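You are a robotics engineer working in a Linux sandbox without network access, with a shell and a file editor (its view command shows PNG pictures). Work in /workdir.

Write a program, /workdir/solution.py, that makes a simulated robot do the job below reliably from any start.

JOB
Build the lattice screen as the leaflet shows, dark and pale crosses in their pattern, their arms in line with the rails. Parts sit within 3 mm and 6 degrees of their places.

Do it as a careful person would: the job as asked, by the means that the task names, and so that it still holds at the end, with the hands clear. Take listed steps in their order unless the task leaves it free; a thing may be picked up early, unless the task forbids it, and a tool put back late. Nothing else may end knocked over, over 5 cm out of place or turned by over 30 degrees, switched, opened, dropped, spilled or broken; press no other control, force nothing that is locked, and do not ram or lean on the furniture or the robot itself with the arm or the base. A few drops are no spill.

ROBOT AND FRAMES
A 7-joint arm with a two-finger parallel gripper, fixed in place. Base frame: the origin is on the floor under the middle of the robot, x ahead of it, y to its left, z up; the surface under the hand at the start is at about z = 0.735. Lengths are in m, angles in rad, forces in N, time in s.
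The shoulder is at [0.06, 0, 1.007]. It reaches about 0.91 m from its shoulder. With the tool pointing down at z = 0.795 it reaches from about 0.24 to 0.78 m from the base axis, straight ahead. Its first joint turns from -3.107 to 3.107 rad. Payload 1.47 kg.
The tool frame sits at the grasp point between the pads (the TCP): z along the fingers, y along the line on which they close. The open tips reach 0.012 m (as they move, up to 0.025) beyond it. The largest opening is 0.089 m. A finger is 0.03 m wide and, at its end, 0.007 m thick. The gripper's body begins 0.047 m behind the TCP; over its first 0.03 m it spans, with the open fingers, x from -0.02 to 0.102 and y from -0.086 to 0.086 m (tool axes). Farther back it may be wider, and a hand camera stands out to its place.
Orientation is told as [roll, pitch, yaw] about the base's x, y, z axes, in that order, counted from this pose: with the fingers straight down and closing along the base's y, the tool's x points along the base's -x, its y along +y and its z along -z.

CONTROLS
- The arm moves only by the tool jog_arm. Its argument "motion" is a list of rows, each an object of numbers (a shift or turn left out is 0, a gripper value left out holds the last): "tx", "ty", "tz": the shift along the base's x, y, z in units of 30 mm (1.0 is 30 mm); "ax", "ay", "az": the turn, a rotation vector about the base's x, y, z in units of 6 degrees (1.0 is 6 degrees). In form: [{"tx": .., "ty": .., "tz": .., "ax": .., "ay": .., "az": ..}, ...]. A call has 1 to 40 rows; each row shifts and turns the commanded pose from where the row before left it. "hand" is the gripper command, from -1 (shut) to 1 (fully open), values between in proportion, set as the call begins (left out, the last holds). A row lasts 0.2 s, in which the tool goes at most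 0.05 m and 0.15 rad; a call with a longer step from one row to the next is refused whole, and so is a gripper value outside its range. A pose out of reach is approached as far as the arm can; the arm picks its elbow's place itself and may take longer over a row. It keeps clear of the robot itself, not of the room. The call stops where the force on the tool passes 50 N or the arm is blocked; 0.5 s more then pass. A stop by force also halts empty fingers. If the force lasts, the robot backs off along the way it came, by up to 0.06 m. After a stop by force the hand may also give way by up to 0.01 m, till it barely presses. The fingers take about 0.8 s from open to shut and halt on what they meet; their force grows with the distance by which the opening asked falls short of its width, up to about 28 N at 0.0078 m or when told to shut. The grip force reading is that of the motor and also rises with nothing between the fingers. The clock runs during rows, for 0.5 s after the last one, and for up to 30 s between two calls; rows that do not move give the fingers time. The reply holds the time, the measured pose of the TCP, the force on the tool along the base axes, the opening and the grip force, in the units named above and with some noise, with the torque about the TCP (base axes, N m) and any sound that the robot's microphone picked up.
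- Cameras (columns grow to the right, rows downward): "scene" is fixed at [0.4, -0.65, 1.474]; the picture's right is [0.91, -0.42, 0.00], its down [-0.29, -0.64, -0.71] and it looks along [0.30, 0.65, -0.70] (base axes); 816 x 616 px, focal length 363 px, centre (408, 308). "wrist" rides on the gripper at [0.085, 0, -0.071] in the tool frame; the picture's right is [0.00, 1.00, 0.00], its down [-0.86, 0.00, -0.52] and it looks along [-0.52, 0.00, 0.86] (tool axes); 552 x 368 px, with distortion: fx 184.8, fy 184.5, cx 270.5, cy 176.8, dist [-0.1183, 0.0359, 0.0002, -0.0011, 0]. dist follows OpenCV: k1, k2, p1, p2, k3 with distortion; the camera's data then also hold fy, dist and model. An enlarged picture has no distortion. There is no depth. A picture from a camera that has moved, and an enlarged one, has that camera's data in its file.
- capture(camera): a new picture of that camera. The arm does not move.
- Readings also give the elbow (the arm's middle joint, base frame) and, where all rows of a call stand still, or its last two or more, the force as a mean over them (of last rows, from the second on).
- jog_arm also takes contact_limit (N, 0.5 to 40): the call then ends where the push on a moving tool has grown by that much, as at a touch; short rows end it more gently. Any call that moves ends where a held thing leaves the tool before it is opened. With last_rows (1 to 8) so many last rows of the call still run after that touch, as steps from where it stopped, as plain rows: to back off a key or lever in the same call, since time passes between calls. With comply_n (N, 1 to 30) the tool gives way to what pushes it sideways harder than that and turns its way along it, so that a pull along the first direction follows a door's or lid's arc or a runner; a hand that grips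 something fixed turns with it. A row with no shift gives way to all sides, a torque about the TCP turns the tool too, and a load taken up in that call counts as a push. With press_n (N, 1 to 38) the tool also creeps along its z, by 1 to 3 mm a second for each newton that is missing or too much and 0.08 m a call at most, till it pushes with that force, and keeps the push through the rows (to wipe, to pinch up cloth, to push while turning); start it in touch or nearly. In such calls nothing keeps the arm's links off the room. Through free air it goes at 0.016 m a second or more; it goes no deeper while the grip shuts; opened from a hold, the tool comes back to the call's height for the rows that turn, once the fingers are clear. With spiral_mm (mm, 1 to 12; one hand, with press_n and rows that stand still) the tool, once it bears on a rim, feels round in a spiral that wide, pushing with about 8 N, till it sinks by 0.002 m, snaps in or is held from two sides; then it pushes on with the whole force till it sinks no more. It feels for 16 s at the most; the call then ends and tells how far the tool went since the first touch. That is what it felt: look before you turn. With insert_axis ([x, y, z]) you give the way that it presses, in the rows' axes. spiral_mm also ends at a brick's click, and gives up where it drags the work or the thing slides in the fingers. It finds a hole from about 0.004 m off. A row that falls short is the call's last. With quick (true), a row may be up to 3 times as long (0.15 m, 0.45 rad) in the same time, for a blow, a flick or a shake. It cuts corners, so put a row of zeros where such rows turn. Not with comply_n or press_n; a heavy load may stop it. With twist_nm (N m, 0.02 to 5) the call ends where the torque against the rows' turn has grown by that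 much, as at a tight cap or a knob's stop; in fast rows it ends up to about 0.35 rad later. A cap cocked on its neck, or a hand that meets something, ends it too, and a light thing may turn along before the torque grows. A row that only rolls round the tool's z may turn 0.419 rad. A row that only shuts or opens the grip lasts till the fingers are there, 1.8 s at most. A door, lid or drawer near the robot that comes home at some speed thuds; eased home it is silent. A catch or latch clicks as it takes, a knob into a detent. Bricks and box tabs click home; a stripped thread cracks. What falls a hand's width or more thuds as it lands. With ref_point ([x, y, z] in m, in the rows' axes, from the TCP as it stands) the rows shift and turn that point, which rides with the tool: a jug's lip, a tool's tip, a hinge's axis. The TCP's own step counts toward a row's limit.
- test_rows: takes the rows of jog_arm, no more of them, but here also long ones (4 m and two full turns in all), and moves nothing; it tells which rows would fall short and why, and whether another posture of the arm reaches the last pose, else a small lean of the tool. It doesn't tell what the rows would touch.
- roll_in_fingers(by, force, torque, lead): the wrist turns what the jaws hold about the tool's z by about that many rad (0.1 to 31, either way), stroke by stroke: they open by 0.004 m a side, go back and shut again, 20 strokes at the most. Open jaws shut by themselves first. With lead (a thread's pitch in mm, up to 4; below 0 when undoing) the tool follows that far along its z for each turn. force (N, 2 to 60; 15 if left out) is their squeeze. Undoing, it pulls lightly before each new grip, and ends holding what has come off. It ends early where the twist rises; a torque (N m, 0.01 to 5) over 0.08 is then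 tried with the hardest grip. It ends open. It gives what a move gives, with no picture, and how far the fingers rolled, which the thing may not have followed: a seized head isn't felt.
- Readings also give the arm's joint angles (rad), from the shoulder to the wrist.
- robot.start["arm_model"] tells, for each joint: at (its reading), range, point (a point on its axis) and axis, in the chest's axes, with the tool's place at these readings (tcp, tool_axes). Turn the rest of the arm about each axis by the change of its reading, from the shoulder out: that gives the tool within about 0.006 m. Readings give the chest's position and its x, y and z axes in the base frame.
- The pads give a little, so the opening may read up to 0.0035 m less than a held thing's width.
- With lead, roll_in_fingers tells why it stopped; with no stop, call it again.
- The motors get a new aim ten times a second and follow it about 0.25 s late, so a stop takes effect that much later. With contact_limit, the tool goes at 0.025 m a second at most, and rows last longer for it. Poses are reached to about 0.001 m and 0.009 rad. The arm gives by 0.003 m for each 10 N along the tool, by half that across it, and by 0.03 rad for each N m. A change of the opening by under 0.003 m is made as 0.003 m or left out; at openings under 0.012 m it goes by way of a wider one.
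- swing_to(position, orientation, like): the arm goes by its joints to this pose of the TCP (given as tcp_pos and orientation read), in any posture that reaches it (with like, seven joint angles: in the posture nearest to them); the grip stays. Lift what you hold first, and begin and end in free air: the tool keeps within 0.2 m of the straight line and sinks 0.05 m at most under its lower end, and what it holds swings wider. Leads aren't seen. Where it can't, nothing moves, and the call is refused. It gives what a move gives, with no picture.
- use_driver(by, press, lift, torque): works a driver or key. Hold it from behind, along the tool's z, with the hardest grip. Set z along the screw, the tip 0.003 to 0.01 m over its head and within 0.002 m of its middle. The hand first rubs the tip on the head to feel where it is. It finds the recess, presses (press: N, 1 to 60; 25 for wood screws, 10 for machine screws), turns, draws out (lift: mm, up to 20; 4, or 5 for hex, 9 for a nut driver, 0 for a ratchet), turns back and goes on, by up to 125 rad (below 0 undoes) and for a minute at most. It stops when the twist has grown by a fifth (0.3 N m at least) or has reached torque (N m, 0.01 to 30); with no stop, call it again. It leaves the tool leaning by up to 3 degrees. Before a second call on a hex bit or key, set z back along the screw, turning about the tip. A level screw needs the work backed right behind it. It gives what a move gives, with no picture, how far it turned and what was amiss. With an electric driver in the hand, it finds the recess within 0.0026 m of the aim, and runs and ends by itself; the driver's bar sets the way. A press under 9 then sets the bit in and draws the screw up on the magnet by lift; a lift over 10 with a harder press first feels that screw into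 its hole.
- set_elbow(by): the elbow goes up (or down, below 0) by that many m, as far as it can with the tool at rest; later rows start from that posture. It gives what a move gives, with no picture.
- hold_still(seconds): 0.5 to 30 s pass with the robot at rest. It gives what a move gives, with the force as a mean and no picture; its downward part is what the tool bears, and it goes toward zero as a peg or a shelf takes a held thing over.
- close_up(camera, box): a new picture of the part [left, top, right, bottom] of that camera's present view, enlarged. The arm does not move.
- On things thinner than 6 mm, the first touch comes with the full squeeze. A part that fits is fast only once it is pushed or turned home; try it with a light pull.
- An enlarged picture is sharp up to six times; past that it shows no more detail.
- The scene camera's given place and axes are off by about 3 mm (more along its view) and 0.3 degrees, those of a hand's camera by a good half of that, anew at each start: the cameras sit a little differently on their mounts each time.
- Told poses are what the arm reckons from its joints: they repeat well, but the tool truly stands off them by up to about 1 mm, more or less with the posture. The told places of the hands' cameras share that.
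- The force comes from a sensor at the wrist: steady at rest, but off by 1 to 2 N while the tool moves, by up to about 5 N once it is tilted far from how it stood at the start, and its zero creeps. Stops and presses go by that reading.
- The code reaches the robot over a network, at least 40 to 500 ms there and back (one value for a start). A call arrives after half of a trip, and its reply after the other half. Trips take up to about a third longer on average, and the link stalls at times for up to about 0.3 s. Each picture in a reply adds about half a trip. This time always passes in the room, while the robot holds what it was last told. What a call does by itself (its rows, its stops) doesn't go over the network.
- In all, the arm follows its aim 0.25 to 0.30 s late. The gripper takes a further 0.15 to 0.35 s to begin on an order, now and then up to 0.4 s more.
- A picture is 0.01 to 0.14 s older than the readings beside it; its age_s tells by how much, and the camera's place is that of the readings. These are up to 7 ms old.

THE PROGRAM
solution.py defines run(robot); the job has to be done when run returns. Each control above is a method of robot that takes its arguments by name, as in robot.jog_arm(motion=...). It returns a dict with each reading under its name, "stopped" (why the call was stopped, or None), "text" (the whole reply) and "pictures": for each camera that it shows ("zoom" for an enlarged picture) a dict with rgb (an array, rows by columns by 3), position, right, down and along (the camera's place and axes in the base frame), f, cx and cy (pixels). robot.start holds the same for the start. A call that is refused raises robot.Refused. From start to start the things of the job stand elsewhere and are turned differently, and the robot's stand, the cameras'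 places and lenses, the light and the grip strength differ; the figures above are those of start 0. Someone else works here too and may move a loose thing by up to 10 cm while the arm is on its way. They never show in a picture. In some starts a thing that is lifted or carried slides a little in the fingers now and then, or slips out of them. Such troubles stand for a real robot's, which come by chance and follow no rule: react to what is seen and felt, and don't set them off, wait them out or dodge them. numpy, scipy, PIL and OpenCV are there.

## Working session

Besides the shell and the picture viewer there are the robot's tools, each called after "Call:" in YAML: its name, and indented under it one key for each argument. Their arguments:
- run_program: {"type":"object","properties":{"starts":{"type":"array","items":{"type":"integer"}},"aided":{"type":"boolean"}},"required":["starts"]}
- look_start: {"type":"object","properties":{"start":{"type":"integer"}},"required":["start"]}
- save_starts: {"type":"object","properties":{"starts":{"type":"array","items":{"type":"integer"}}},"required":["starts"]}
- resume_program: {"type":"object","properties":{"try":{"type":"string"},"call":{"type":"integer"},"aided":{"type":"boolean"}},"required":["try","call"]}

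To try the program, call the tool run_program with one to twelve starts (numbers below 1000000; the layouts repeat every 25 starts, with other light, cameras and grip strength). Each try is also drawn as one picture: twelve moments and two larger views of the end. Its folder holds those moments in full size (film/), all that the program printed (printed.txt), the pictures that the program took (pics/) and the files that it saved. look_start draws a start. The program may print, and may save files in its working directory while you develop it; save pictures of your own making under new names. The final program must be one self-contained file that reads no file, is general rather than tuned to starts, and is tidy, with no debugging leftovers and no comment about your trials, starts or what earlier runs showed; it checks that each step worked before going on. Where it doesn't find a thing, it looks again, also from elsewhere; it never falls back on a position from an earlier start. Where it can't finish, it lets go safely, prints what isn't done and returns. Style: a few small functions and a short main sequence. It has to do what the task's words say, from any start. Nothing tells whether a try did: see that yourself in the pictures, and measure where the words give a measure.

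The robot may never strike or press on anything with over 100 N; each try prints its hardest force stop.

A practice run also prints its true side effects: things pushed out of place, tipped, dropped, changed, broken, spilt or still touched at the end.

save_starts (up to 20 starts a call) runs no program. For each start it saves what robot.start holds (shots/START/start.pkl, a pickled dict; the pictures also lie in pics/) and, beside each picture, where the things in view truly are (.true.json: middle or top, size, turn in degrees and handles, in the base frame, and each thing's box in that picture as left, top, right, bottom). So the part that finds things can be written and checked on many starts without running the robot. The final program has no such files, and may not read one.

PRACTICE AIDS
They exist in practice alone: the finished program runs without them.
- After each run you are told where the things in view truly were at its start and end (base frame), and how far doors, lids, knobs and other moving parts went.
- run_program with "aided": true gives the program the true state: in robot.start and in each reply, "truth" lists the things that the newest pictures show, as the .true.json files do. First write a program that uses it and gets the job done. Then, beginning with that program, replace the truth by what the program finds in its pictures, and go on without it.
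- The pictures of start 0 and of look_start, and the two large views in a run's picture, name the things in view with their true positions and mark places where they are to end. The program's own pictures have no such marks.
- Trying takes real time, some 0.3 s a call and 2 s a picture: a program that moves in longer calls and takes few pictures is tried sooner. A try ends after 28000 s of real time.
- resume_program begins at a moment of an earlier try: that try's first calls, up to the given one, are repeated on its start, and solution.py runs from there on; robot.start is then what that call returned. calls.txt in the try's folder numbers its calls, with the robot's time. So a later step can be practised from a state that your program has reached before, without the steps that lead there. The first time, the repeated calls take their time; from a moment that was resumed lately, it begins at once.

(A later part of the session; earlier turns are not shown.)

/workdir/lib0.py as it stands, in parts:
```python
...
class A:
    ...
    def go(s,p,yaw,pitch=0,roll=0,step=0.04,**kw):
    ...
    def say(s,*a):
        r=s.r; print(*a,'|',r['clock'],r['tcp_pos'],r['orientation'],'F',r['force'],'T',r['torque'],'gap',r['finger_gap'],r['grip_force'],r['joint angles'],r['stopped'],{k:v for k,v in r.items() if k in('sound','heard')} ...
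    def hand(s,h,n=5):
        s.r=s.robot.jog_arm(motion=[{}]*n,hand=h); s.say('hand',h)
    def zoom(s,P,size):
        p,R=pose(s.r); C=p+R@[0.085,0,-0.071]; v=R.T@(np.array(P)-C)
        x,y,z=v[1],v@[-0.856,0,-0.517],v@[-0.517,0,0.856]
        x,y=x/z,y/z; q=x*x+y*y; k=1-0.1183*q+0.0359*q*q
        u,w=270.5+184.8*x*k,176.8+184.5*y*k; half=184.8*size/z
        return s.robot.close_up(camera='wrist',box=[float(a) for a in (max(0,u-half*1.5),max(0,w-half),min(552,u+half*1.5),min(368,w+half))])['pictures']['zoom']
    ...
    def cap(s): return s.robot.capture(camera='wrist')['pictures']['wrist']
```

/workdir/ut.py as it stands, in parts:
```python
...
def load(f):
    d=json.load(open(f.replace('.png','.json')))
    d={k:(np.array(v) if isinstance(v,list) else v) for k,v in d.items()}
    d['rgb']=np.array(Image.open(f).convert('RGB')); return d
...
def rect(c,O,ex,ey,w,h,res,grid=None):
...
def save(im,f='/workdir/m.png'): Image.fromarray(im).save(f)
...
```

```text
truly, at the end (base frame, m): dark turned cross middle [0.2, 0.439, 0.778], turned -109.0 degrees; pale turned cross middle [0.362, 0.397, 0.778], turned 15.0 degrees; pale turned cross middle [0.334, 0.309, 0.778], turned -26.0 degrees; dark turned cross middle [0.175, 0.542, 0.778], turned -8.0 degrees; lattice rail middle [0.213, 0.666, 0.753], turned -45.0 degrees; pale turned cross middle [0.608, 0.146, 0.778], turned -148.0 degrees; dark turned cross middle [0.19, 0.615, 0.778], turned 47.0 degrees; dark turned cross middle [0.051, 0.585, 0.778], turned -73.0 degrees; pale turned cross middle [0.423, 0.311, 0.778], turned 161.0 degrees; lattice rail middle [0.262, 0.76, 0.753], turned 127.0 degrees; dark turned cross middle [0.284, 0.352, 0.778], turned 159.0 degrees; pale turned cross middle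 [0.523, 0.115, 0.778], turned 13.0 degrees; pale turned cross middle [0.557, 0.272, 0.761], turned 125.0 degrees; dark turned cross middle [0.261, 0.473, 0.778], turned 1.0 degrees; lattice rail middle [0.588, 0.291, 0.753], turned -45.0 degrees; arched crest middle [0.746, 0.347, 0.768], turned -2.0 degrees
83, 0.033, 1.206, 1.176] None {}
go [0.4038 0.3048 1.    ] -225 0 | 41.1 [0.4035, 0.3054, 0.9997] [-0.002, 0.002, 2.356] F [0.2, 0.0, 0.0] T [0.0, 0.04, -0.02] gap 0.0888 0.1 [1.07, -0.058, -0.335, 2.007, -0.021, 1.187, 1.531] None {}
hand 1 | 42.2 [0.404, 0.3051, 0.9997] [0.0, -0.002, 2.356] F [0.2, 0.1, -0.2] T [0.0, 0.03, -0.02] gap 0.0888 0.1 [1.07, -0.056, -0.337, 2.005, -0.019, 1.189, 1.525] None {}
go [0.2977 0.4108 1.    ] -225 0 | 44.2 [0.2977, 0.4113, 1.0005] [0.003, 0.005, 2.353] F [0.1, 0.3, -0.5] T [-0.04, 0.0, -0.01] gap 0.0888 0.0 [1.197, 0.002, -0.148, 1.941, -0.003, 1.203, 1.84] None {}
hand 1 | 45.3 [0.2978, 0.4111, 1.0004] [0.003, 0.004, 2.353] F [0.0, 0.1, -0.3] T [-0.01, 0.0, -0.02] gap 0.0888 0.1 [1.196, 0.0, -0.148, 1.943, -0.002, 1.203, 1.836] None {}
go [0.1916 0.5169 1.    ] -225 0 | 48.2 [0.192, 0.516, 1.0006] [0.0, -0.005, 2.355] F [0.1, 0.0, 0.0] T [0.0, 0.01, -0.02] gap 0.0888 0.0 [1.422, 0.192, -0.115, 1.71, 0.028, 1.239, 2.087] None {}
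hand 1 | 50.0 [0.1909, 0.5166, 1.0007] [0.0, -0.005, 2.355] F [0.1, -0.3, -0.2] T [0.04, 0.01, -0.02] gap 0.0888 0.0 [1.424, 0.192, -0.115, 1.71, 0.028, 1.239, 2.089] None {}
go [0.0856 0.623  1.    ] -225 0 | 52.2 [0.0857, 0.623, 0.9989] [0.002, 0.005, 2.356] F [-0.4, 0.0, -0.2] T [0.02, -0.06, -0.02] gap 0.0888 0.0 [1.55, 0.55, -0.03, 1.197, 0.012, 1.4, 2.307] None {}
hand 1 | 53.3 [0.086, 0.623, 0.9992] [0.0, 0.004, 2.356] F [0.0, -0.1, 0.0] T [0.04, 0.0, -0.02] gap 0.0888 0.1 [1.55, 0.548, -0.03, 1.199, 0.012, 1.398, 2.307] None {}
go [7.000e-04 7.078e-01 1.000e+00] -225 0 | 55.2 [0.0294, 0.6781, 0.9995] [-0.002, 0.003, 2.356] F [-0.5, 0.0, -0.3] T [0.01, -0.07, -0.01] gap 0.0888 0.1 [1.62, 1.016, -0.01, 0.398, 0.007, 1.728, 2.4] None {}
hand 1 | 56.3 [0.0297, 0.6779, 0.9993] [0.0, 0.003, 2.356] F [-0.2, -0.1, -0.3] T [0.03, -0.02, -0.01] gap 0.0888 0.0 [1.618, 1.016, -0.01, 0.401, 0.007, 1.728, 2.4] None {}
go [0.3189 0.3896 1.    ] -225 0 | 59.9 [0.319, 0.3893, 1.0] [0.003, -0.007, 2.358] F [0.1, -0.2, -0.3] T [0.04, 0.01, -0.02] gap 0.0888 0.1 [1.189, -0.026, -0.208, 1.974, 0.003, 1.194, 1.766] None {}
go [0.2977 0.3684 1.    ] -285 -20 | 62.2 [0.2971, 0.3694, 1.0006] [-0.002, -0.344, 1.309] F [-0.8, -0.4, -0.2] T [0.05, -0.11, -0.04] gap 0.0888 0.2 [1.112, -0.354, -0.143, 2.405, 0.089, 0.763, 2.747] None {}
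hand 1 | 63.3 [0.2971, 0.3694, 1.0005] [-0.002, -0.346, 1.309] F [-0.7, -0.3, -0.1] T [0.06, -0.09, -0.04] gap 0.0888 0.1 [1.11, -0.354, -0.143, 2.407, 0.089, 0.761, 2.745] None {}

start 8: the program ran to its end; ended at 54 s after 68 calls; force stops 0; side effects: none; picture: runs/005_start8/film.png
truly, at the start (base frame, m): dark turned cross middle [0.121, 0.616, 0.778], turned 47.0 degrees; pale turned cross middle [0.299, 0.243, 0.778], turned -61.0 degrees; pale turned cross middle [0.499, 0.177, 0.778], turned -88.0 degrees; dark turned cross middle [0.22, 0.37, 0.778], turned 70.0 degrees; lattice rail middle [-0.011, 0.766, 0.753], turned -8.0 degrees; pale turned cross middle [0.387, 0.149, 0.778], turned -46.0 degrees; dark turned cross middle [-0.116, 0.741, 0.745], turned 39.0 degrees; dark turned cross middle [0.146, 0.48, 0.778], turned -121.0 degrees; pale turned cross middle [0.435, 0.219, 0.758], turned 93.0 degrees; lattice rail middle [0.186, 0.776, 0.753], turned -46.0 degrees; dark turned cross middle [0.076, 0.644, 0.778], turned -9.0 degrees; pale turned cross middle [0.145, 0.401, 0.778], turned -163.0 degrees; pale turned cross middle [0.283, 0.347, 0.778], turned 39.0 degrees; dark turned cross middle [-0.069, 0.607, 0.778], turned -96.0 degrees; lattice rail middle [0.482, 0.327, 0.753], turned -45.0 degrees; arched crest middle [0.403, 0.533, 0.768], turned 124.0 degrees
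truly, at the end (base frame, m): dark turned cross middle [0.121, 0.616, 0.778], turned 47.0 degrees; pale turned cross middle [0.299, 0.243, 0.778], turned -61.0 degrees; pale turned cross middle [0.499, 0.177, 0.778], turned -88.0 degrees; dark turned cross middle [0.22, 0.37, 0.778], turned 70.0 degrees; lattice rail middle [-0.011, 0.766, 0.753], turned -8.0 degrees; pale turned cross middle [0.387, 0.149, 0.778], turned -46.0 degrees; dark turned cross middle [-0.116, 0.741, 0.745], turned 39.0 degrees; dark turned cross middle [0.146, 0.48, 0.778], turned -121.0 degrees; pale turned cross middle [0.435, 0.219, 0.758], turned 93.0 degrees; lattice rail middle [0.186, 0.776, 0.753], turned -46.0 degrees; dark turned cross middle [0.076, 0.644, 0.778], turned -9.0 degrees; pale turned cross middle [0.145, 0.401, 0.778], turned -163.0 degrees; pale turned cross middle [0.283, 0.347, 0.778], turned 39.0 degrees; dark turned cross middle [-0.069, 0.607, 0.778], turned -96.0 degrees; lattice rail middle [0.482, 0.327, 0.753], turned -45.0 degrees; arched crest middle [0.403, 0.533, 0.768], turned 124.0 degrees
1, -0.202, 2.161, -0.044, 1.194, 1.466] None {}
go [0.2835 0.3543 1.    ] -225 0 | 33.9 [0.2832, 0.3547, 0.9995] [0.005, 0.0, 2.358] F [0.2, 0.5, 0.2] T [-0.07, 0.04, 0.01] gap 0.0887 0.1 [0.983, -0.185, 0.024, 2.143, 0.005, 1.189, 1.789] None {}
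hand 1 | 34.9 [0.2835, 0.3542, 0.9994] [0.003, 0.0, 2.353] F [0.0, -0.1, 0.2] T [0.02, 0.0, -0.01] gap 0.0887 0.0 [0.983, -0.187, 0.024, 2.147, 0.005, 1.183, 1.792] None {}
go [0.1775 0.4603 1.    ] -225 0 | 36.5 [0.1775, 0.4604, 1.0003] [0.0, 0.0, 2.354] F [0.4, 0.1, -0.2] T [0.0, 0.06, -0.01] gap 0.0887 0.1 [1.101, -0.002, 0.22, 1.946, 0.0, 1.197, 2.107] None {}
hand 1 | 37.4 [0.1774, 0.4603, 1.0002] [0.0, -0.004, 2.356] F [0.0, -0.1, 0.1] T [0.02, 0.0, 0.0] gap 0.0887 0.0 [1.1, -0.003, 0.22, 1.95, 0.003, 1.194, 2.105] None {}
go [0.0714 0.5664 1.    ] -225 0 | 39.8 [0.072, 0.566, 1.0005] [-0.002, 0.004, 2.356] F [0.0, -0.5, -0.3] T [0.06, -0.02, -0.01] gap 0.0887 0.0 [1.326, 0.323, 0.271, 1.543, -0.093, 1.29, 2.396] None {}
hand 1 | 41.5 [0.0719, 0.5663, 1.0005] [-0.002, 0.004, 2.356] F [0.2, -0.1, 0.1] T [0.01, 0.02, 0.0] gap 0.0887 0.0 [1.326, 0.323, 0.271, 1.543, -0.093, 1.288, 2.396] None {}
go [-0.0346  0.6725  1.    ] -225 0 | 44.1 [-0.0341, 0.672, 1.0003] [-0.002, 0.004, 2.356] F [0.1, 0.0, 0.3] T [0.0, 0.01, -0.01] gap 0.0887 0.1 [1.655, 1.002, 0.25, 0.431, -0.215, 1.719, 2.545] None {}
hand 1 | 45.9 [-0.0355, 0.6724, 1.0006] [-0.003, 0.0, 2.356] F [0.1, 0.1, 0.1] T [-0.02, 0.01, -0.01] gap 0.0887 0.1 [1.658, 1.011, 0.248, 0.415, -0.215, 1.724, 2.543] None {}
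go [-0.1195  0.7573  1.    ] -225 0 | 46.8 [-0.0352, 0.6724, 1.0004] [-0.003, 0.002, 2.356] F [0.1, 0.2, 0.2] T [-0.04, 0.01, 0.0] gap 0.0887 0.1 [1.658, 1.011, 0.246, 0.415, -0.215, 1.724, 2.543] None {}
hand 1 | 47.8 [-0.0352, 0.6724, 1.0005] [-0.003, 0.0, 2.356] F [0.0, 0.2, 0.2] T [-0.05, -0.01, -0.01] gap 0.0887 0.0 [1.658, 1.011, 0.246, 0.415, -0.215, 1.724, 2.543] None {}
go [0.1987 0.4391 1.    ] -225 0 | 50.7 [0.1988, 0.4384, 0.9992] [0.002, -0.005, 2.356] F [0.1, 0.0, 0.2] T [-0.02, 0.02, 0.0] gap 0.0887 0.2 [1.169, -0.052, 0.091, 2.007, 0.01, 1.187, 2.042] None {}
go [0.1775 0.4179 1.    ] -285 -20 | 52.9 [0.1774, 0.4182, 0.9994] [0.003, -0.344, 1.309] F [-0.2, -0.2, 0.1] T [0.02, -0.03, 0.0] gap 0.0887 0.1 [1.086, -0.384, 0.194, 2.436, 0.127, 0.742, 3.032] None {}
hand 1 | 53.9 [0.1773, 0.4179, 0.9999] [0.002, -0.344, 1.311] F [0.1, 0.4, 0.5] T [-0.08, 0.02, 0.0] gap 0.0887 0.1 [1.084, -0.386, 0.195, 2.435, 0.126, 0.745, 3.032] None {}

start 9: the program ran to its end; ended at 72 s after 68 calls; force stops 0; side effects: none; picture: runs/005_start9/film.png
truly, at the start (base frame, m): dark turned cross middle [0.439, 0.327, 0.778], turned -73.0 degrees; pale turned cross middle [0.667, 0.192, 0.778], turned -12.0 degrees; pale turned cross middle [0.526, 0.201, 0.778], turned 51.0 degrees; dark turned cross middle [0.214, 0.387, 0.778], turned 174.0 degrees; lattice rail middle [0.16, 0.727, 0.753], turned 126.0 degrees; pale turned cross middle [0.356, 0.271, 0.778], turned 66.0 degrees; dark turned cross middle [0.135, 0.653, 0.778], turned 86.0 degrees; dark turned cross middle [0.311, 0.571, 0.778], turned 48.0 degrees; pale turned cross middle [0.489, 0.27, 0.782], turned -45.0 degrees; lattice rail middle [0.278, 0.753, 0.753], turned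 156.0 degrees; dark turned cross middle [0.268, 0.407, 0.778], turned 151.0 degrees; pale turned cross middle [0.561, 0.254, 0.778], turned -7.0 degrees; pale turned cross middle [0.651, 0.125, 0.778], turned -90.0 degrees; dark turned cross middle [0.339, 0.356, 0.778], turned -30.0 degrees; lattice rail middle [0.818, 0.272, 0.753], turned -104.0 degrees; arched crest middle [0.527, 0.506, 0.768], turned 119.0 degrees
truly, at the end (base frame, m): dark turned cross middle [0.439, 0.327, 0.778], turned -73.0 degrees; pale turned cross middle [0.667, 0.192, 0.778], turned -12.0 degrees; pale turned cross middle [0.526, 0.201, 0.778], turned 51.0 degrees; dark turned cross middle [0.214, 0.387, 0.778], turned 174.0 degrees; lattice rail middle [0.16, 0.727, 0.753], turned 126.0 degrees; pale turned cross middle [0.356, 0.271, 0.778], turned 66.0 degrees; dark turned cross middle [0.135, 0.653, 0.778], turned 86.0 degrees; dark turned cross middle [0.311, 0.571, 0.778], turned 48.0 degrees; pale turned cross middle [0.489, 0.27, 0.782], turned -45.0 degrees; lattice rail middle [0.278, 0.753, 0.753], turned 156.0 degrees; dark turned cross middle [0.268, 0.407, 0.778], turned 151.0 degrees; pale turned cross middle [0.561, 0.254, 0.778], turned -7.0 degrees; pale turned cross middle [0.651, 0.125, 0.778], turned -90.0 degrees; dark turned cross middle [0.339, 0.356, 0.778], turned -30.0 degrees; lattice rail middle [0.818, 0.272, 0.753], turned -104.0 degrees; arched crest middle [0.527, 0.506, 0.768], turned 119.0 degrees
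0.04, -0.01] gap 0.0889 0.1 [1.473, 0.384, -1.335, 1.78, 0.391, 1.292, 0.826] None {}
go [0.4391 0.2694 1.    ] -225 0 | 45.9 [0.4385, 0.2699, 0.9987] [0.0, -0.002, 2.356] F [0.0, 0.0, 0.0] T [0.0, 0.0, 0.0] gap 0.0889 0.1 [2.201, 0.347, -1.737, 1.974, 0.365, 1.25, 1.119] None {}
hand 1 | 47.1 [0.4386, 0.2697, 0.9988] [0.0, -0.002, 2.356] F [0.0, -0.2, -0.1] T [0.03, -0.01, 0.0] gap 0.0889 0.0 [2.201, 0.347, -1.737, 1.974, 0.365, 1.248, 1.119] None {}
go [0.333  0.3755 1.    ] -225 0 | 49.4 [0.3321, 0.3755, 1.0002] [0.0, 0.0, 2.357] F [-0.1, -0.2, 0.1] T [0.02, 0.0, 0.0] gap 0.0889 0.1 [2.463, 0.515, -1.758, 1.963, 0.524, 1.319, 1.321] None {}
hand 1 | 50.6 [0.3325, 0.3752, 1.0] [0.0, -0.002, 2.357] F [0.1, 0.0, -0.1] T [0.0, 0.0, 0.0] gap 0.0889 0.0 [2.461, 0.513, -1.758, 1.963, 0.524, 1.319, 1.319] None {}
go [0.227  0.4815 1.    ] -225 0 | 53.0 [0.2267, 0.4817, 0.9999] [0.002, 0.002, 2.355] F [-0.5, 0.4, 0.4] T [-0.05, -0.07, 0.0] gap 0.0889 0.0 [2.433, 0.452, -1.421, 1.784, 0.461, 1.314, 1.691] None {}
hand 1 | 54.2 [0.2269, 0.4817, 0.9999] [0.002, 0.0, 2.357] F [-0.1, 0.0, 0.4] T [0.0, -0.03, 0.0] gap 0.0889 0.0 [2.435, 0.452, -1.421, 1.785, 0.463, 1.314, 1.688] None {}
go [0.1209 0.5876 1.    ] -225 0 | 56.5 [0.1218, 0.5881, 1.0006] [0.0, 0.004, 2.354] F [0.3, -0.1, 0.2] T [0.01, 0.03, 0.0] gap 0.0889 0.0 [2.136, 0.585, -0.951, 1.386, 0.469, 1.41, 1.977] None {}
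hand 1 | 57.7 [0.1214, 0.5876, 1.0003] [0.002, 0.0, 2.356] F [0.0, -0.3, 0.2] T [0.03, 0.0, 0.0] gap 0.0889 0.0 [2.138, 0.581, -0.953, 1.391, 0.471, 1.407, 1.976] None {}
go [0.0361 0.6725 1.    ] -225 0 | 60.9 [0.036, 0.6729, 1.0003] [-0.002, 0.003, 2.354] F [0.0, -0.1, -0.1] T [0.01, 0.0, 0.01] gap 0.0889 0.0 [1.803, 0.937, -0.6, 0.62, 0.471, 1.669, 2.255] None {}
hand 1 | 62.9 [0.036, 0.673, 0.9998] [-0.002, 0.002, 2.354] F [0.0, -0.1, 0.0] T [0.01, 0.01, 0.0] gap 0.0889 0.0 [1.806, 0.934, -0.6, 0.628, 0.471, 1.663, 2.253] None {}
go [0.3543 0.3543 1.    ] -225 0 | 66.8 [0.354, 0.3531, 0.9993] [0.0, 0.0, 2.357] F [-0.3, 0.4, 0.2] T [-0.06, -0.06, 0.0] gap 0.0889 0.0 [1.939, -0.106, -1.025, 2.007, -0.098, 1.19, 1.74] None {}
go [0.333 0.333 1.   ] -285 -20 | 69.2 [0.3334, 0.3335, 1.0007] [0.0, -0.345, 1.313] F [0.0, 0.0, 0.2] T [-0.02, 0.0, 0.0] gap 0.0889 0.0 [1.585, -0.485, -0.695, 2.41, -0.232, 0.803, 2.866] None {}
hand 1 | 70.4 [0.3333, 0.3335, 1.0007] [0.0, -0.346, 1.311] F [0.1, -0.1, 0.2] T [0.0, 0.01, 0.01] gap 0.0889 0.0 [1.583, -0.485, -0.693, 2.41, -0.232, 0.803, 2.866] None {}

start 10: the program ran to its end; ended at 54 s after 68 calls; force stops 0; side effects: none; picture: runs/005_start10/film.png
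truly, at the start (base frame, m): dark turned cross middle [0.24, 0.481, 0.778], turned -81.0 degrees; pale turned cross middle [0.546, 0.048, 0.778], turned 39.0 degrees; pale turned cross middle [0.443, 0.085, 0.778], turned 104.0 degrees; dark turned cross middle [0.195, 0.325, 0.778], turned 170.0 degrees; lattice rail middle [0.213, 0.595, 0.753], turned -45.0 degrees; pale turned cross middle [0.312, 0.33, 0.778], turned -148.0 degrees; dark turned cross middle [0.273, 0.262, 0.778], turned -62.0 degrees; dark turned cross middle [0.336, 0.281, 0.778], turned 48.0 degrees; pale turned cross middle [0.491, 0.054, 0.778], turned 41.0 degrees; lattice rail middle [0.263, 0.645, 0.753], turned -45.0 degrees; dark turned cross middle [0.084, 0.61, 0.778], turned -98.0 degrees; pale turned cross middle [0.546, 0.191, 0.778], turned 140.0 degrees; pale turned cross middle [0.495, 0.144, 0.778], turned 143.0 degrees; dark turned cross middle [0.016, 0.554, 0.778], turned 84.0 degrees; lattice rail middle [0.588, 0.221, 0.753], turned -45.0 degrees; arched crest middle [0.653, 0.265, 0.772], turned -115.0 degrees
truly, at the end (base frame, m): dark turned cross middle [0.24, 0.481, 0.778], turned -81.0 degrees; dark turned cross middle [0.195, 0.325, 0.778], turned 170.0 degrees; lattice rail middle [0.213, 0.595, 0.753], turned -45.0 degrees; pale turned cross middle [0.312, 0.33, 0.778], turned -148.0 degrees; dark turned cross middle [0.273, 0.262, 0.778], turned -62.0 degrees; dark turned cross middle [0.336, 0.281, 0.778], turned 48.0 degrees; lattice rail middle [0.263, 0.645, 0.753], turned -45.0 degrees; dark turned cross middle [0.084, 0.61, 0.778], turned -98.0 degrees; pale turned cross middle [0.546, 0.191, 0.778], turned 140.0 degrees; pale turned cross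 middle [0.495, 0.144, 0.778], turned 143.0 degrees; dark turned cross middle [0.016, 0.554, 0.778], turned 84.0 degrees; lattice rail middle [0.588, 0.221, 0.753], turned -45.0 degrees; arched crest middle [0.653, 0.265, 0.772], turned -115.0 degrees; turned finial middle [0.583, 0.301, 0.766], turned 66.0 degrees; turned finial middle [0.82, 0.162, 0.745], turned -121.0 degrees; weighted screen foot middle [0.401, 0.408, 0.761], turned -45.0 degrees
 1.901, 0.923, 1.623, 0.375] None {}
go [0.4038 0.2341 1.    ] -225 0 | 35.2 [0.403, 0.2338, 1.0001] [0.0, 0.002, 2.355] F [0.1, -0.2, -0.5] T [0.01, 0.04, 0.0] gap 0.0887 0.1 [2.023, 1.138, -2.03, 2.068, 0.967, 1.723, 0.592] None {}
hand 1 | 36.3 [0.4034, 0.2338, 1.0001] [0.002, -0.002, 2.356] F [-0.2, 0.1, 0.0] T [-0.02, -0.02, 0.01] gap 0.0887 0.0 [2.019, 1.134, -2.028, 2.065, 0.965, 1.724, 0.59] None {}
go [0.2977 0.3401 1.    ] -225 0 | 38.2 [0.2982, 0.3407, 1.0003] [0.0, 0.003, 2.356] F [-0.3, 0.4, -0.1] T [-0.06, -0.04, 0.01] gap 0.0887 0.0 [2.066, 1.614, -2.255, 2.018, 1.274, 2.197, 0.752] None {}
hand 1 | 39.2 [0.2982, 0.3407, 1.0003] [0.0, 0.002, 2.356] F [-0.1, 0.3, -0.1] T [-0.04, -0.02, 0.01] gap 0.0887 0.1 [2.068, 1.613, -2.253, 2.018, 1.274, 2.197, 0.752] None {}
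go [0.1916 0.4462 1.    ] -225 0 | 40.9 [0.1917, 0.4459, 0.9994] [0.0, 0.007, 2.356] F [0.1, 0.2, 0.3] T [-0.03, 0.01, 0.0] gap 0.0887 0.0 [2.059, 1.82, -2.473, 1.847, 1.611, 2.494, 1.138] None {}
hand 1 | 41.9 [0.1913, 0.4458, 0.9996] [0.0, 0.002, 2.356] F [-0.2, 0.2, 0.0] T [-0.04, -0.02, 0.0] gap 0.0887 0.1 [2.061, 1.819, -2.471, 1.848, 1.613, 2.494, 1.136] None {}
go [0.0856 0.5523 1.    ] -225 0 | 43.6 [0.0861, 0.5522, 1.0008] [0.002, 0.006, 2.356] F [-0.1, -0.2, -0.4] T [0.03, -0.02, 0.0] gap 0.0887 0.1 [2.065, 1.775, -2.56, 1.517, 1.993, 2.51, 1.658] None {}
hand 1 | 44.6 [0.0861, 0.552, 1.0006] [0.0, 0.002, 2.356] F [-0.4, 0.2, -0.4] T [-0.03, -0.06, 0.0] gap 0.0887 0.0 [2.066, 1.777, -2.559, 1.522, 1.993, 2.51, 1.656] None {}
go [7.000e-04 6.371e-01 1.000e+00] -225 0 | 46.2 [0.001, 0.6378, 0.9995] [-0.002, 0.002, 2.356] F [-0.1, 0.4, -0.2] T [-0.06, -0.02, 0.01] gap 0.0887 0.0 [2.0, 1.6, -2.574, 1.018, 2.285, 2.347, 2.087] None {}
hand 1 | 47.3 [0.0008, 0.6376, 0.9998] [-0.004, -0.002, 2.356] F [0.4, 0.1, 0.3] T [-0.03, 0.06, 0.0] gap 0.0887 0.1 [2.004, 1.604, -2.574, 1.026, 2.285, 2.347, 2.086] None {}
go [0.3189 0.3189 1.    ] -225 0 | 50.5 [0.3189, 0.3177, 0.9999] [0.002, -0.005, 2.356] F [-0.3, 0.0, 0.2] T [-0.05, -0.04, 0.0] gap 0.0887 0.0 [1.909, 1.716, -2.339, 2.03, 1.335, 2.325, 0.634] None {}
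go [0.2977 0.2977 1.    ] -285 -20 | 52.7 [0.2977, 0.2984, 0.9998] [0.002, -0.349, 1.309] F [-0.1, 0.1, -0.1] T [-0.01, -0.01, 0.01] gap 0.0887 0.1 [2.065, 1.766, -2.379, 2.412, 1.485, 2.257, 1.663] None {}
hand 1 | 53.8 [0.2977, 0.2984, 0.9996] [0.002, -0.347, 1.312] F [0.0, 0.0, -0.1] T [0.0, 0.0, 0.01] gap 0.0887 0.1 [2.065, 1.766, -2.379, 2.41, 1.485, 2.257, 1.66] None {}

start 11: the program ran to its end; ended at 60 s after 68 calls; force stops 0; side effects: none; picture: runs/005_start11/film.png
truly, at the start (base frame, m): dark turned cross middle [0.25, 0.304, 0.778], turned -87.0 degrees; pale turned cross middle [0.401, 0.238, 0.778], turned -51.0 degrees; pale turned cross middle [0.19, 0.363, 0.778], turned -131.0 degrees; dark turned cross middle [0.012, 0.704, 0.778], turned 56.0 degrees; lattice rail middle [0.143, 0.666, 0.753], turned -45.0 degrees; pale turned cross middle [0.409, 0.148, 0.778], turned 7.0 degrees; dark turned cross middle [0.132, 0.524, 0.778], turned -143.0 degrees; dark turned cross middle [0.147, 0.467, 0.778], turned 71.0 degrees; pale turned cross middle [0.255, 0.404, 0.778], turned 10.0 degrees; lattice rail middle [0.192, 0.716, 0.753], turned -45.0 degrees; dark turned cross middle [0.12, 0.403, 0.778], turned -79.0 degrees; pale turned cross middle [0.338, 0.3, 0.778], turned -91.0 degrees; pale turned cross middle [0.451, 0.088, 0.778], turned 62.0 degrees; dark turned cross middle [-0.004, 0.519, 0.778], turned 136.0 degrees; lattice rail middle [0.547, 0.265, 0.753], turned -42.0 degrees; arched crest middle [0.641, 0.37, 0.768], turned -66.0 degrees
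truly, at the end (base frame, m): dark turned cross middle [0.25, 0.304, 0.778], turned -87.0 degrees; pale turned cross middle [0.401, 0.238, 0.778], turned -51.0 degrees; pale turned cross middle [0.19, 0.363, 0.778], turned -131.0 degrees; dark turned cross middle [0.012, 0.704, 0.778], turned 56.0 degrees; lattice rail middle [0.143, 0.666, 0.753], turned -45.0 degrees; pale turned cross middle [0.409, 0.148, 0.778], turned 7.0 degrees; dark turned cross middle [0.132, 0.524, 0.778], turned -143.0 degrees; dark turned cross middle [0.147, 0.467, 0.778], turned 71.0 degrees; pale turned cross middle [0.255, 0.404, 0.778], turned 10.0 degrees; lattice rail middle [0.192, 0.716, 0.753], turned -45.0 degrees; dark turned cross middle [0.12, 0.403, 0.778], turned -79.0 degrees; pale turned cross middle [0.338, 0.3, 0.778], turned -91.0 degrees; pale turned cross middle [0.451, 0.088, 0.778], turned 62.0 degrees; dark turned cross middle [-0.004, 0.519, 0.778], turned 136.0 degrees; lattice rail middle [0.547, 0.265, 0.753], turned -42.0 degrees; arched crest middle [0.641, 0.37, 0.768], turned -66.0 degrees
-0.574, 2.115, -0.105, 1.19, 1.353] None {}
go [0.333  0.3048 1.    ] -225 0 | 40.3 [0.3323, 0.3054, 1.0002] [-0.002, -0.002, 2.355] F [-0.2, -0.4, 0.2] T [0.05, -0.01, 0.0] gap 0.089 0.0 [1.192, -0.236, -0.321, 2.18, -0.079, 1.185, 1.696] None {}
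hand 1 | 41.4 [0.333, 0.3054, 1.0006] [-0.002, 0.002, 2.354] F [-0.1, -0.1, 0.4] T [0.02, -0.01, 0.0] gap 0.089 0.0 [1.192, -0.236, -0.321, 2.176, -0.08, 1.187, 1.696] None {}
go [0.227  0.4108 1.    ] -225 0 | 43.2 [0.2268, 0.4109, 1.0004] [-0.002, 0.004, 2.353] F [-0.2, -0.1, 0.3] T [0.03, -0.05, 0.01] gap 0.089 0.0 [1.3, -0.108, -0.108, 2.063, -0.016, 1.187, 1.986] None {}
hand 1 | 44.2 [0.2271, 0.4105, 1.0003] [-0.002, 0.002, 2.354] F [-0.3, -0.2, 0.0] T [0.04, -0.04, 0.0] gap 0.089 0.0 [1.3, -0.11, -0.11, 2.065, -0.014, 1.185, 1.983] None {}
go [0.1209 0.5169 1.    ] -225 0 | 46.0 [0.1209, 0.5174, 0.9998] [0.003, -0.002, 2.355] F [-0.6, 0.0, 0.2] T [0.01, -0.09, -0.01] gap 0.089 0.1 [1.41, 0.154, 0.045, 1.759, -0.003, 1.23, 2.243] None {}
hand 1 | 47.1 [0.1211, 0.5173, 0.9998] [0.003, -0.005, 2.354] F [-0.3, 0.0, 0.3] T [0.0, -0.04, -0.01] gap 0.089 0.0 [1.408, 0.152, 0.045, 1.763, -0.002, 1.227, 2.241] None {}
go [0.0148 0.623  1.    ] -225 0 | 48.9 [0.0152, 0.6234, 1.0001] [0.002, 0.003, 2.361] F [0.0, -0.2, 0.4] T [0.03, 0.0, 0.0] gap 0.089 0.0 [1.621, 0.555, 0.035, 1.185, -0.019, 1.405, 2.435] None {}
hand 1 | 50.0 [0.0151, 0.6227, 0.9997] [0.002, 0.002, 2.361] F [-0.2, -0.1, 0.2] T [0.01, -0.02, 0.0] gap 0.089 0.1 [1.62, 0.552, 0.035, 1.192, -0.019, 1.401, 2.433] None {}
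go [-0.07    0.7078  1.    ] -225 0 | 51.9 [-0.0356, 0.6722, 0.9997] [0.0, 0.0, 2.362] F [-0.3, -0.1, 0.2] T [0.02, -0.03, 0.0] gap 0.089 0.3 [1.705, 0.998, 0.028, 0.431, -0.023, 1.712, 2.498] None {}
hand 1 | 52.9 [-0.0354, 0.6722, 0.9997] [0.0, 0.0, 2.362] F [-0.4, 0.0, 0.1] T [-0.01, -0.06, 0.0] gap 0.089 0.1 [1.705, 0.998, 0.028, 0.433, -0.023, 1.712, 2.498] None {}
go [0.2482 0.3896 1.    ] -225 0 | 56.3 [0.248, 0.3894, 0.9995] [-0.005, 0.0, 2.356] F [-0.3, -0.1, 0.1] T [0.0, -0.05, -0.01] gap 0.089 0.1 [1.29, -0.148, -0.159, 2.107, -0.026, 1.176, 1.929] None {}
go [0.227  0.3684 1.    ] -285 -20 | 58.5 [0.2273, 0.3689, 1.0005] [0.0, -0.349, 1.304] F [-0.2, 0.1, 0.4] T [-0.04, -0.01, -0.01] gap 0.089 0.0 [1.183, -0.489, -0.059, 2.522, 0.049, 0.764, 2.934] None {}
hand 1 | 59.6 [0.2273, 0.369, 1.0004] [0.0, -0.349, 1.307] F [0.0, -0.2, 0.4] T [-0.01, 0.01, 0.0] gap 0.089 0.0 [1.183, -0.487, -0.059, 2.52, 0.049, 0.764, 2.93] None {}
```

```bash
cd /workdir
python3 - <<'E'
from ut import *
U=np.array([1,-1,0])/2**.5; V=np.array([1,1,0])/2**.5
B={0:(0,.571),1:(0,.671),2:(0,.521),3:(-.1,.621),4:(-.05,.621),5:(0,.521),6:(.05,.671),7:(-.05,.621),8:(-.17,.571),9:(0,.621),10:(0,.571),11:(-.1,.571)}
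ims=[]
for s in range(12):
    f=sorted(glob.glob(f'runs/005_start{s}/pics/*zoom.png'))[-1] if s!=6 else 'shots/6/pics/000_scene.png'
    c=load(f); a=np.radians(15); up=V*np.sin(a)+np.array([0,0,np.cos(a)])
    O=U*B[s][0]+V*(B[s][1]+0.14)+[0,0,0.744]+up*0.16
    ims.append(rect(c,O,U,up,0.48,0.36,0.0011))
save(np.vstack([np.hstack(ims[i*4:i*4+4]) for i in range(3)]))
E
```

```text
(no output)
```

View /workdir/m.png

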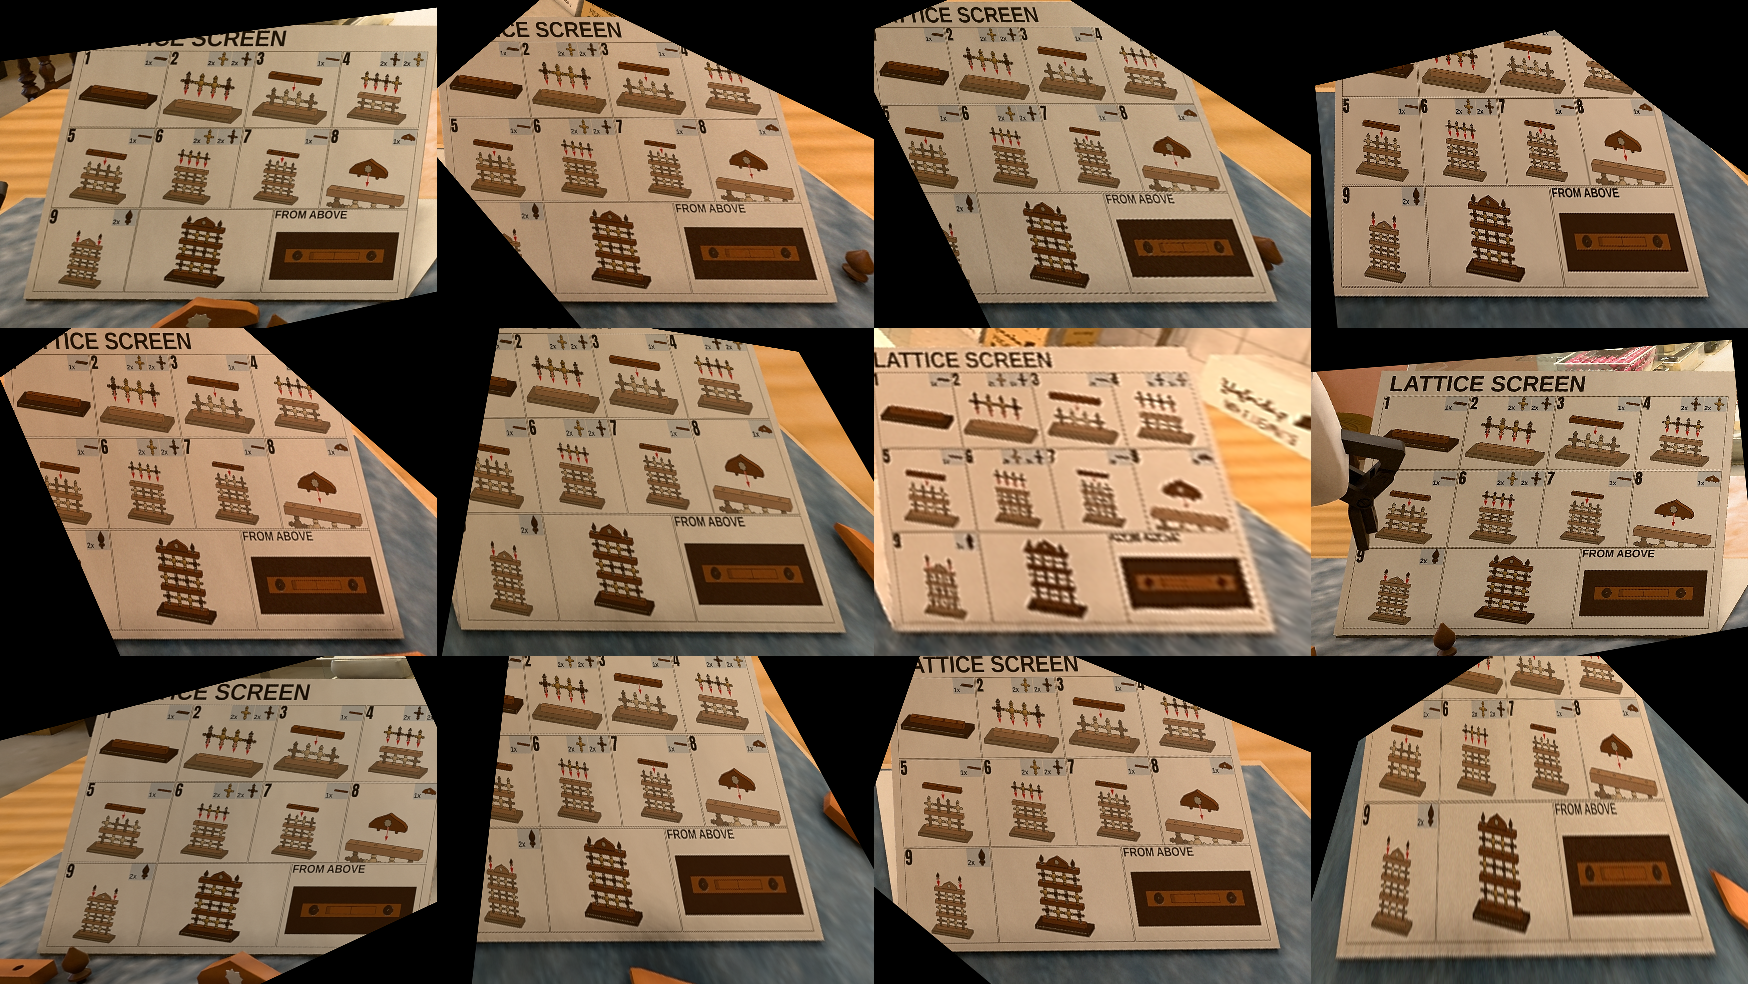

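```bash
cd /workdir; cat >> ut.py <<'E'
U=np.array([1,-1,0])/2**.5; V=np.array([1,1,0])/2**.5
B={0:(0,.571),1:(0,.671),2:(0,.521),3:(-.1,.621),4:(-.05,.621),5:(0,.521),6:(.05,.671),7:(-.05,.621),8:(-.17,.571),9:(0,.621),10:(0,.571),11:(-.1,.571)}
def W(s,u,v,z): return U*(B[s][0]+u)+V*(B[s][1]+v)+np.array([0,0,z])
E
python3 - <<'E'
from ut import *
def gr(s,a):
    f=sorted(glob.glob(f'runs/005_start{s}/pics/*zoom.png'))[-1] if s!=6 else 'shots/6/pics/000_scene.png'
    c=load(f); a=np.radians(a); up=V*np.sin(a)+np.array([0,0,np.cos(a)])
    return c,up,W(s,0,0.138,0.744)
for a in range(20,36,2):
    g=[]
    for s in (0,7,2,10,1,9):
        c,up,O=gr(s,a); im=cv2.GaussianBlur(rect(c,O+up*0.13,U,up,0.3,0.2,0.001).mean(2),(0,0),4); im-=cv2.GaussianBlur(im,(0,0),20); g.append((im/im.std()).ravel())
    print(a,np.corrcoef(g).mean().round(3),end='; ')
ims=[]
for s in range(12):
    c,up,O=gr(s,30)
    ims.append(rect(c,O+up*0.055-U*0.015,U,up,0.09,0.10,0.0004))
top=np.vstack([np.hstack(ims[i*6:i*6+6]) for i in range(2)])
c,up,O=gr(7,30); c=load('shots/7/pics/000_scene.png'); a=rect(c,O+up*0.16,U,up,0.5,0.40,0.5/675,0.01); c=load('shots/1/pics/000_scene.png'); b=rect(c,gr(1,30)[2]+up*0.16,U,up,0.5,0.4,0.5/675,0.01)
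bot=np.hstack([a,b])
save(np.vstack([top[:,:1350],bot[:,:1350]]))
E
```

```text
20 0.28; 22 0.316; 24 0.369; 26 0.442; 28 0.541; 30 0.645; 32 0.673; 34 0.643; 
```

View /workdir/m.png

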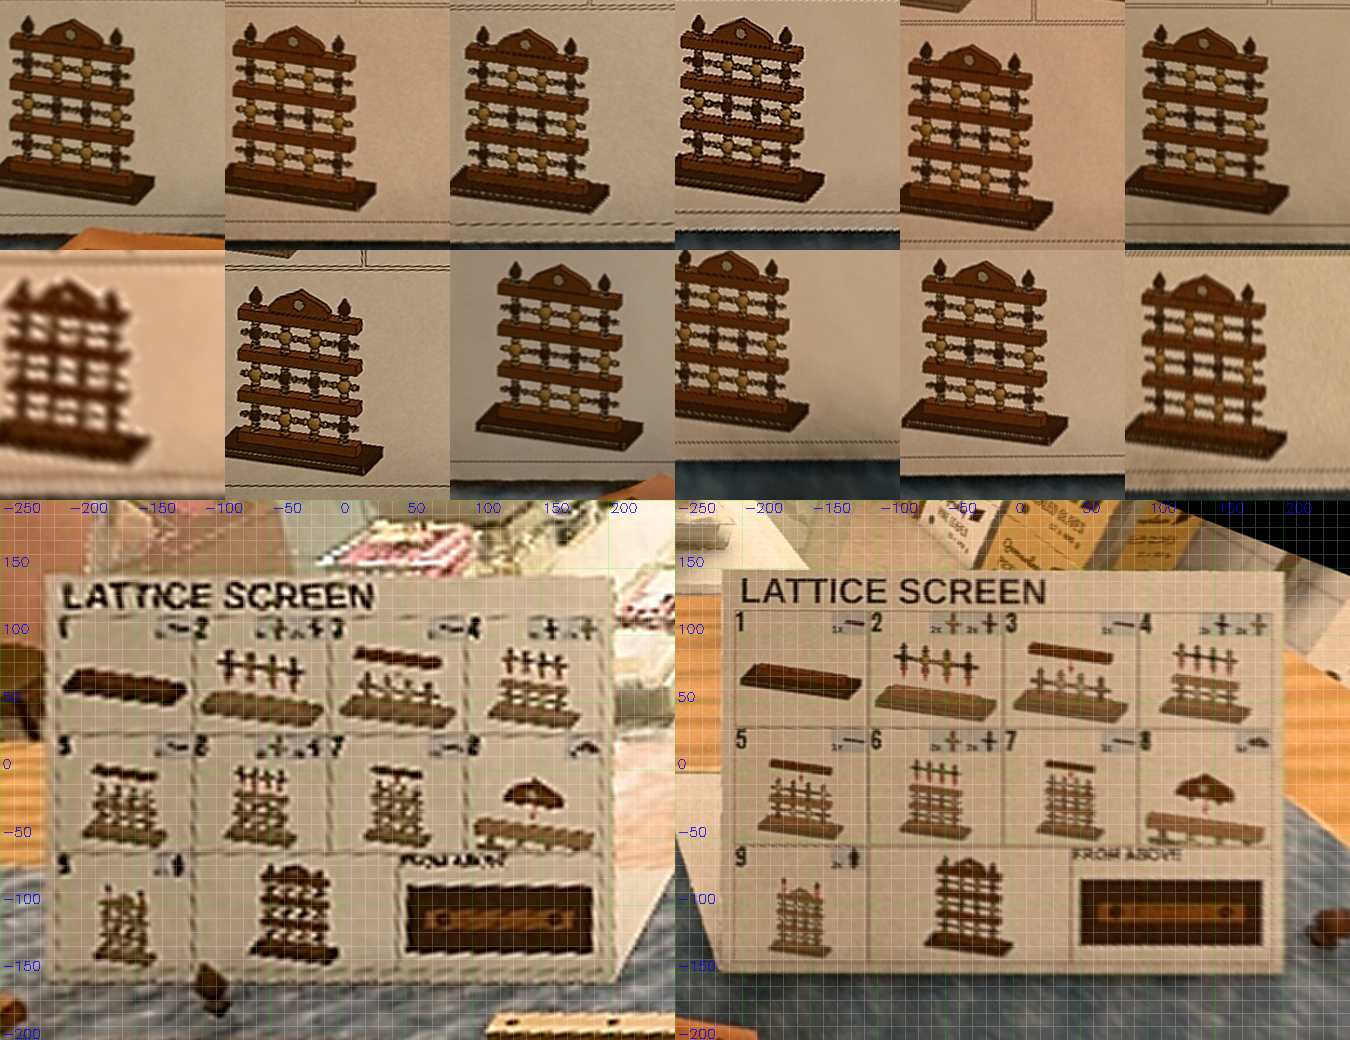

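```bash
cd /workdir
cat lib0.py | sed "s/^        r=s.r; print(/        r=s.r; print(file=open('log.txt','a'),*(/; s/'heard')})/'heard')}))/" > lib1.py; cat lib1.py > solution.py; cat >> solution.py <<'E'
def run(robot):
    a=A(robot)
    # crest at .484,.453 yaw -20 ; camera on the near side
    a.go([0.40,0.36,0.95],-20)
    a.r=robot.swing_to(position=[0.44,0.36,0.90],orientation=[0,0,1.22],like=[0.8,0.3,0,1.8,0,1,2.7]); a.say('swing'); a.hand(1,3)
    a.zoom([0.484,0.453,0.768],0.04)
    a.go([0.46,0.385,0.85],70); a.hand(1,3)
    a.zoom([0.484,0.453,0.768],0.04)
    a.zoom([0.535,0.395,0.766],0.035)
    a.go([0.40,0.36,0.95],70)
    a.r=robot.swing_to(position=[0.43,0.375,0.90],orientation=[0,0,-0.785],like=[0.8,0.3,0,1.8,0,1,-1.5]); a.say('swing'); a.hand(1,3)
    a.zoom([0.401,0.408,0.77],0.14)
    a.zoom([0.383,0.426,0.778],0.03)
    a.go([0.52,0.29,0.86],-45); a.hand(1,3)
    a.zoom([0.535,0.395,0.766],0.035)
    a.zoom([0.49,0.20,0.756],0.05)
    for z in (1,0,-0.5,-0.8,-1):
        a.hand(z,8); a.cap()
    a.go([0.40,0.36,0.95],-45)
E
```

```text
(no output)
```

Call:
run_program:
  starts: [0]

```text
start 0: the program ran to its end; ended at 41 s after 28 calls; force stops 0; side effects: none; picture: runs/006_start0/film.png
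truly, at the start (base frame, m): dark turned cross middle [0.152, 0.474, 0.762], turned -49.0 degrees; pale turned cross middle [0.564, 0.031, 0.778], turned 135.0 degrees; pale turned cross middle [0.405, 0.234, 0.778], turned 94.0 degrees; dark turned cross middle [0.228, 0.461, 0.782], turned -150.0 degrees; lattice rail middle [0.213, 0.595, 0.753], turned -45.0 degrees; pale turned cross middle [0.759, 0.233, 0.778], turned 138.0 degrees; dark turned cross middle [0.032, 0.501, 0.778], turned -109.0 degrees; dark turned cross middle [0.346, 0.337, 0.778], turned -140.0 degrees; pale turned cross middle [0.334, 0.211, 0.778], turned -107.0 degrees; lattice rail middle [0.263, 0.645, 0.753], turned -45.0 degrees; dark turned cross middle [0.205, 0.361, 0.778], turned 31.0 degrees; pale turned cross middle [0.404, 0.127, 0.778], turned -138.0 degrees; pale turned cross middle [0.301, 0.272, 0.778], turned -177.0 degrees; dark turned cross middle [0.073, 0.627, 0.778], turned 102.0 degrees; lattice rail middle [0.631, 0.142, 0.753], turned -88.0 degrees; arched crest middle [0.484, 0.453, 0.768], turned -20.0 degrees
truly, at the end (base frame, m): dark turned cross middle [0.152, 0.474, 0.762], turned -49.0 degrees; pale turned cross middle [0.564, 0.031, 0.778], turned 135.0 degrees; pale turned cross middle [0.405, 0.234, 0.778], turned 94.0 degrees; dark turned cross middle [0.228, 0.461, 0.782], turned -150.0 degrees; lattice rail middle [0.213, 0.595, 0.753], turned -45.0 degrees; pale turned cross middle [0.759, 0.233, 0.778], turned 138.0 degrees; dark turned cross middle [0.032, 0.501, 0.778], turned -109.0 degrees; dark turned cross middle [0.346, 0.337, 0.778], turned -140.0 degrees; pale turned cross middle [0.334, 0.211, 0.778], turned -107.0 degrees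; lattice rail middle [0.263, 0.645, 0.753], turned -45.0 degrees; dark turned cross middle [0.205, 0.361, 0.778], turned 31.0 degrees; pale turned cross middle [0.404, 0.127, 0.778], turned -138.0 degrees; pale turned cross middle [0.301, 0.272, 0.778], turned -177.0 degrees; dark turned cross middle [0.073, 0.627, 0.778], turned 102.0 degrees; lattice rail middle [0.631, 0.142, 0.753], turned -88.0 degrees; arched crest middle [0.484, 0.453, 0.768], turned -20.0 degrees
```

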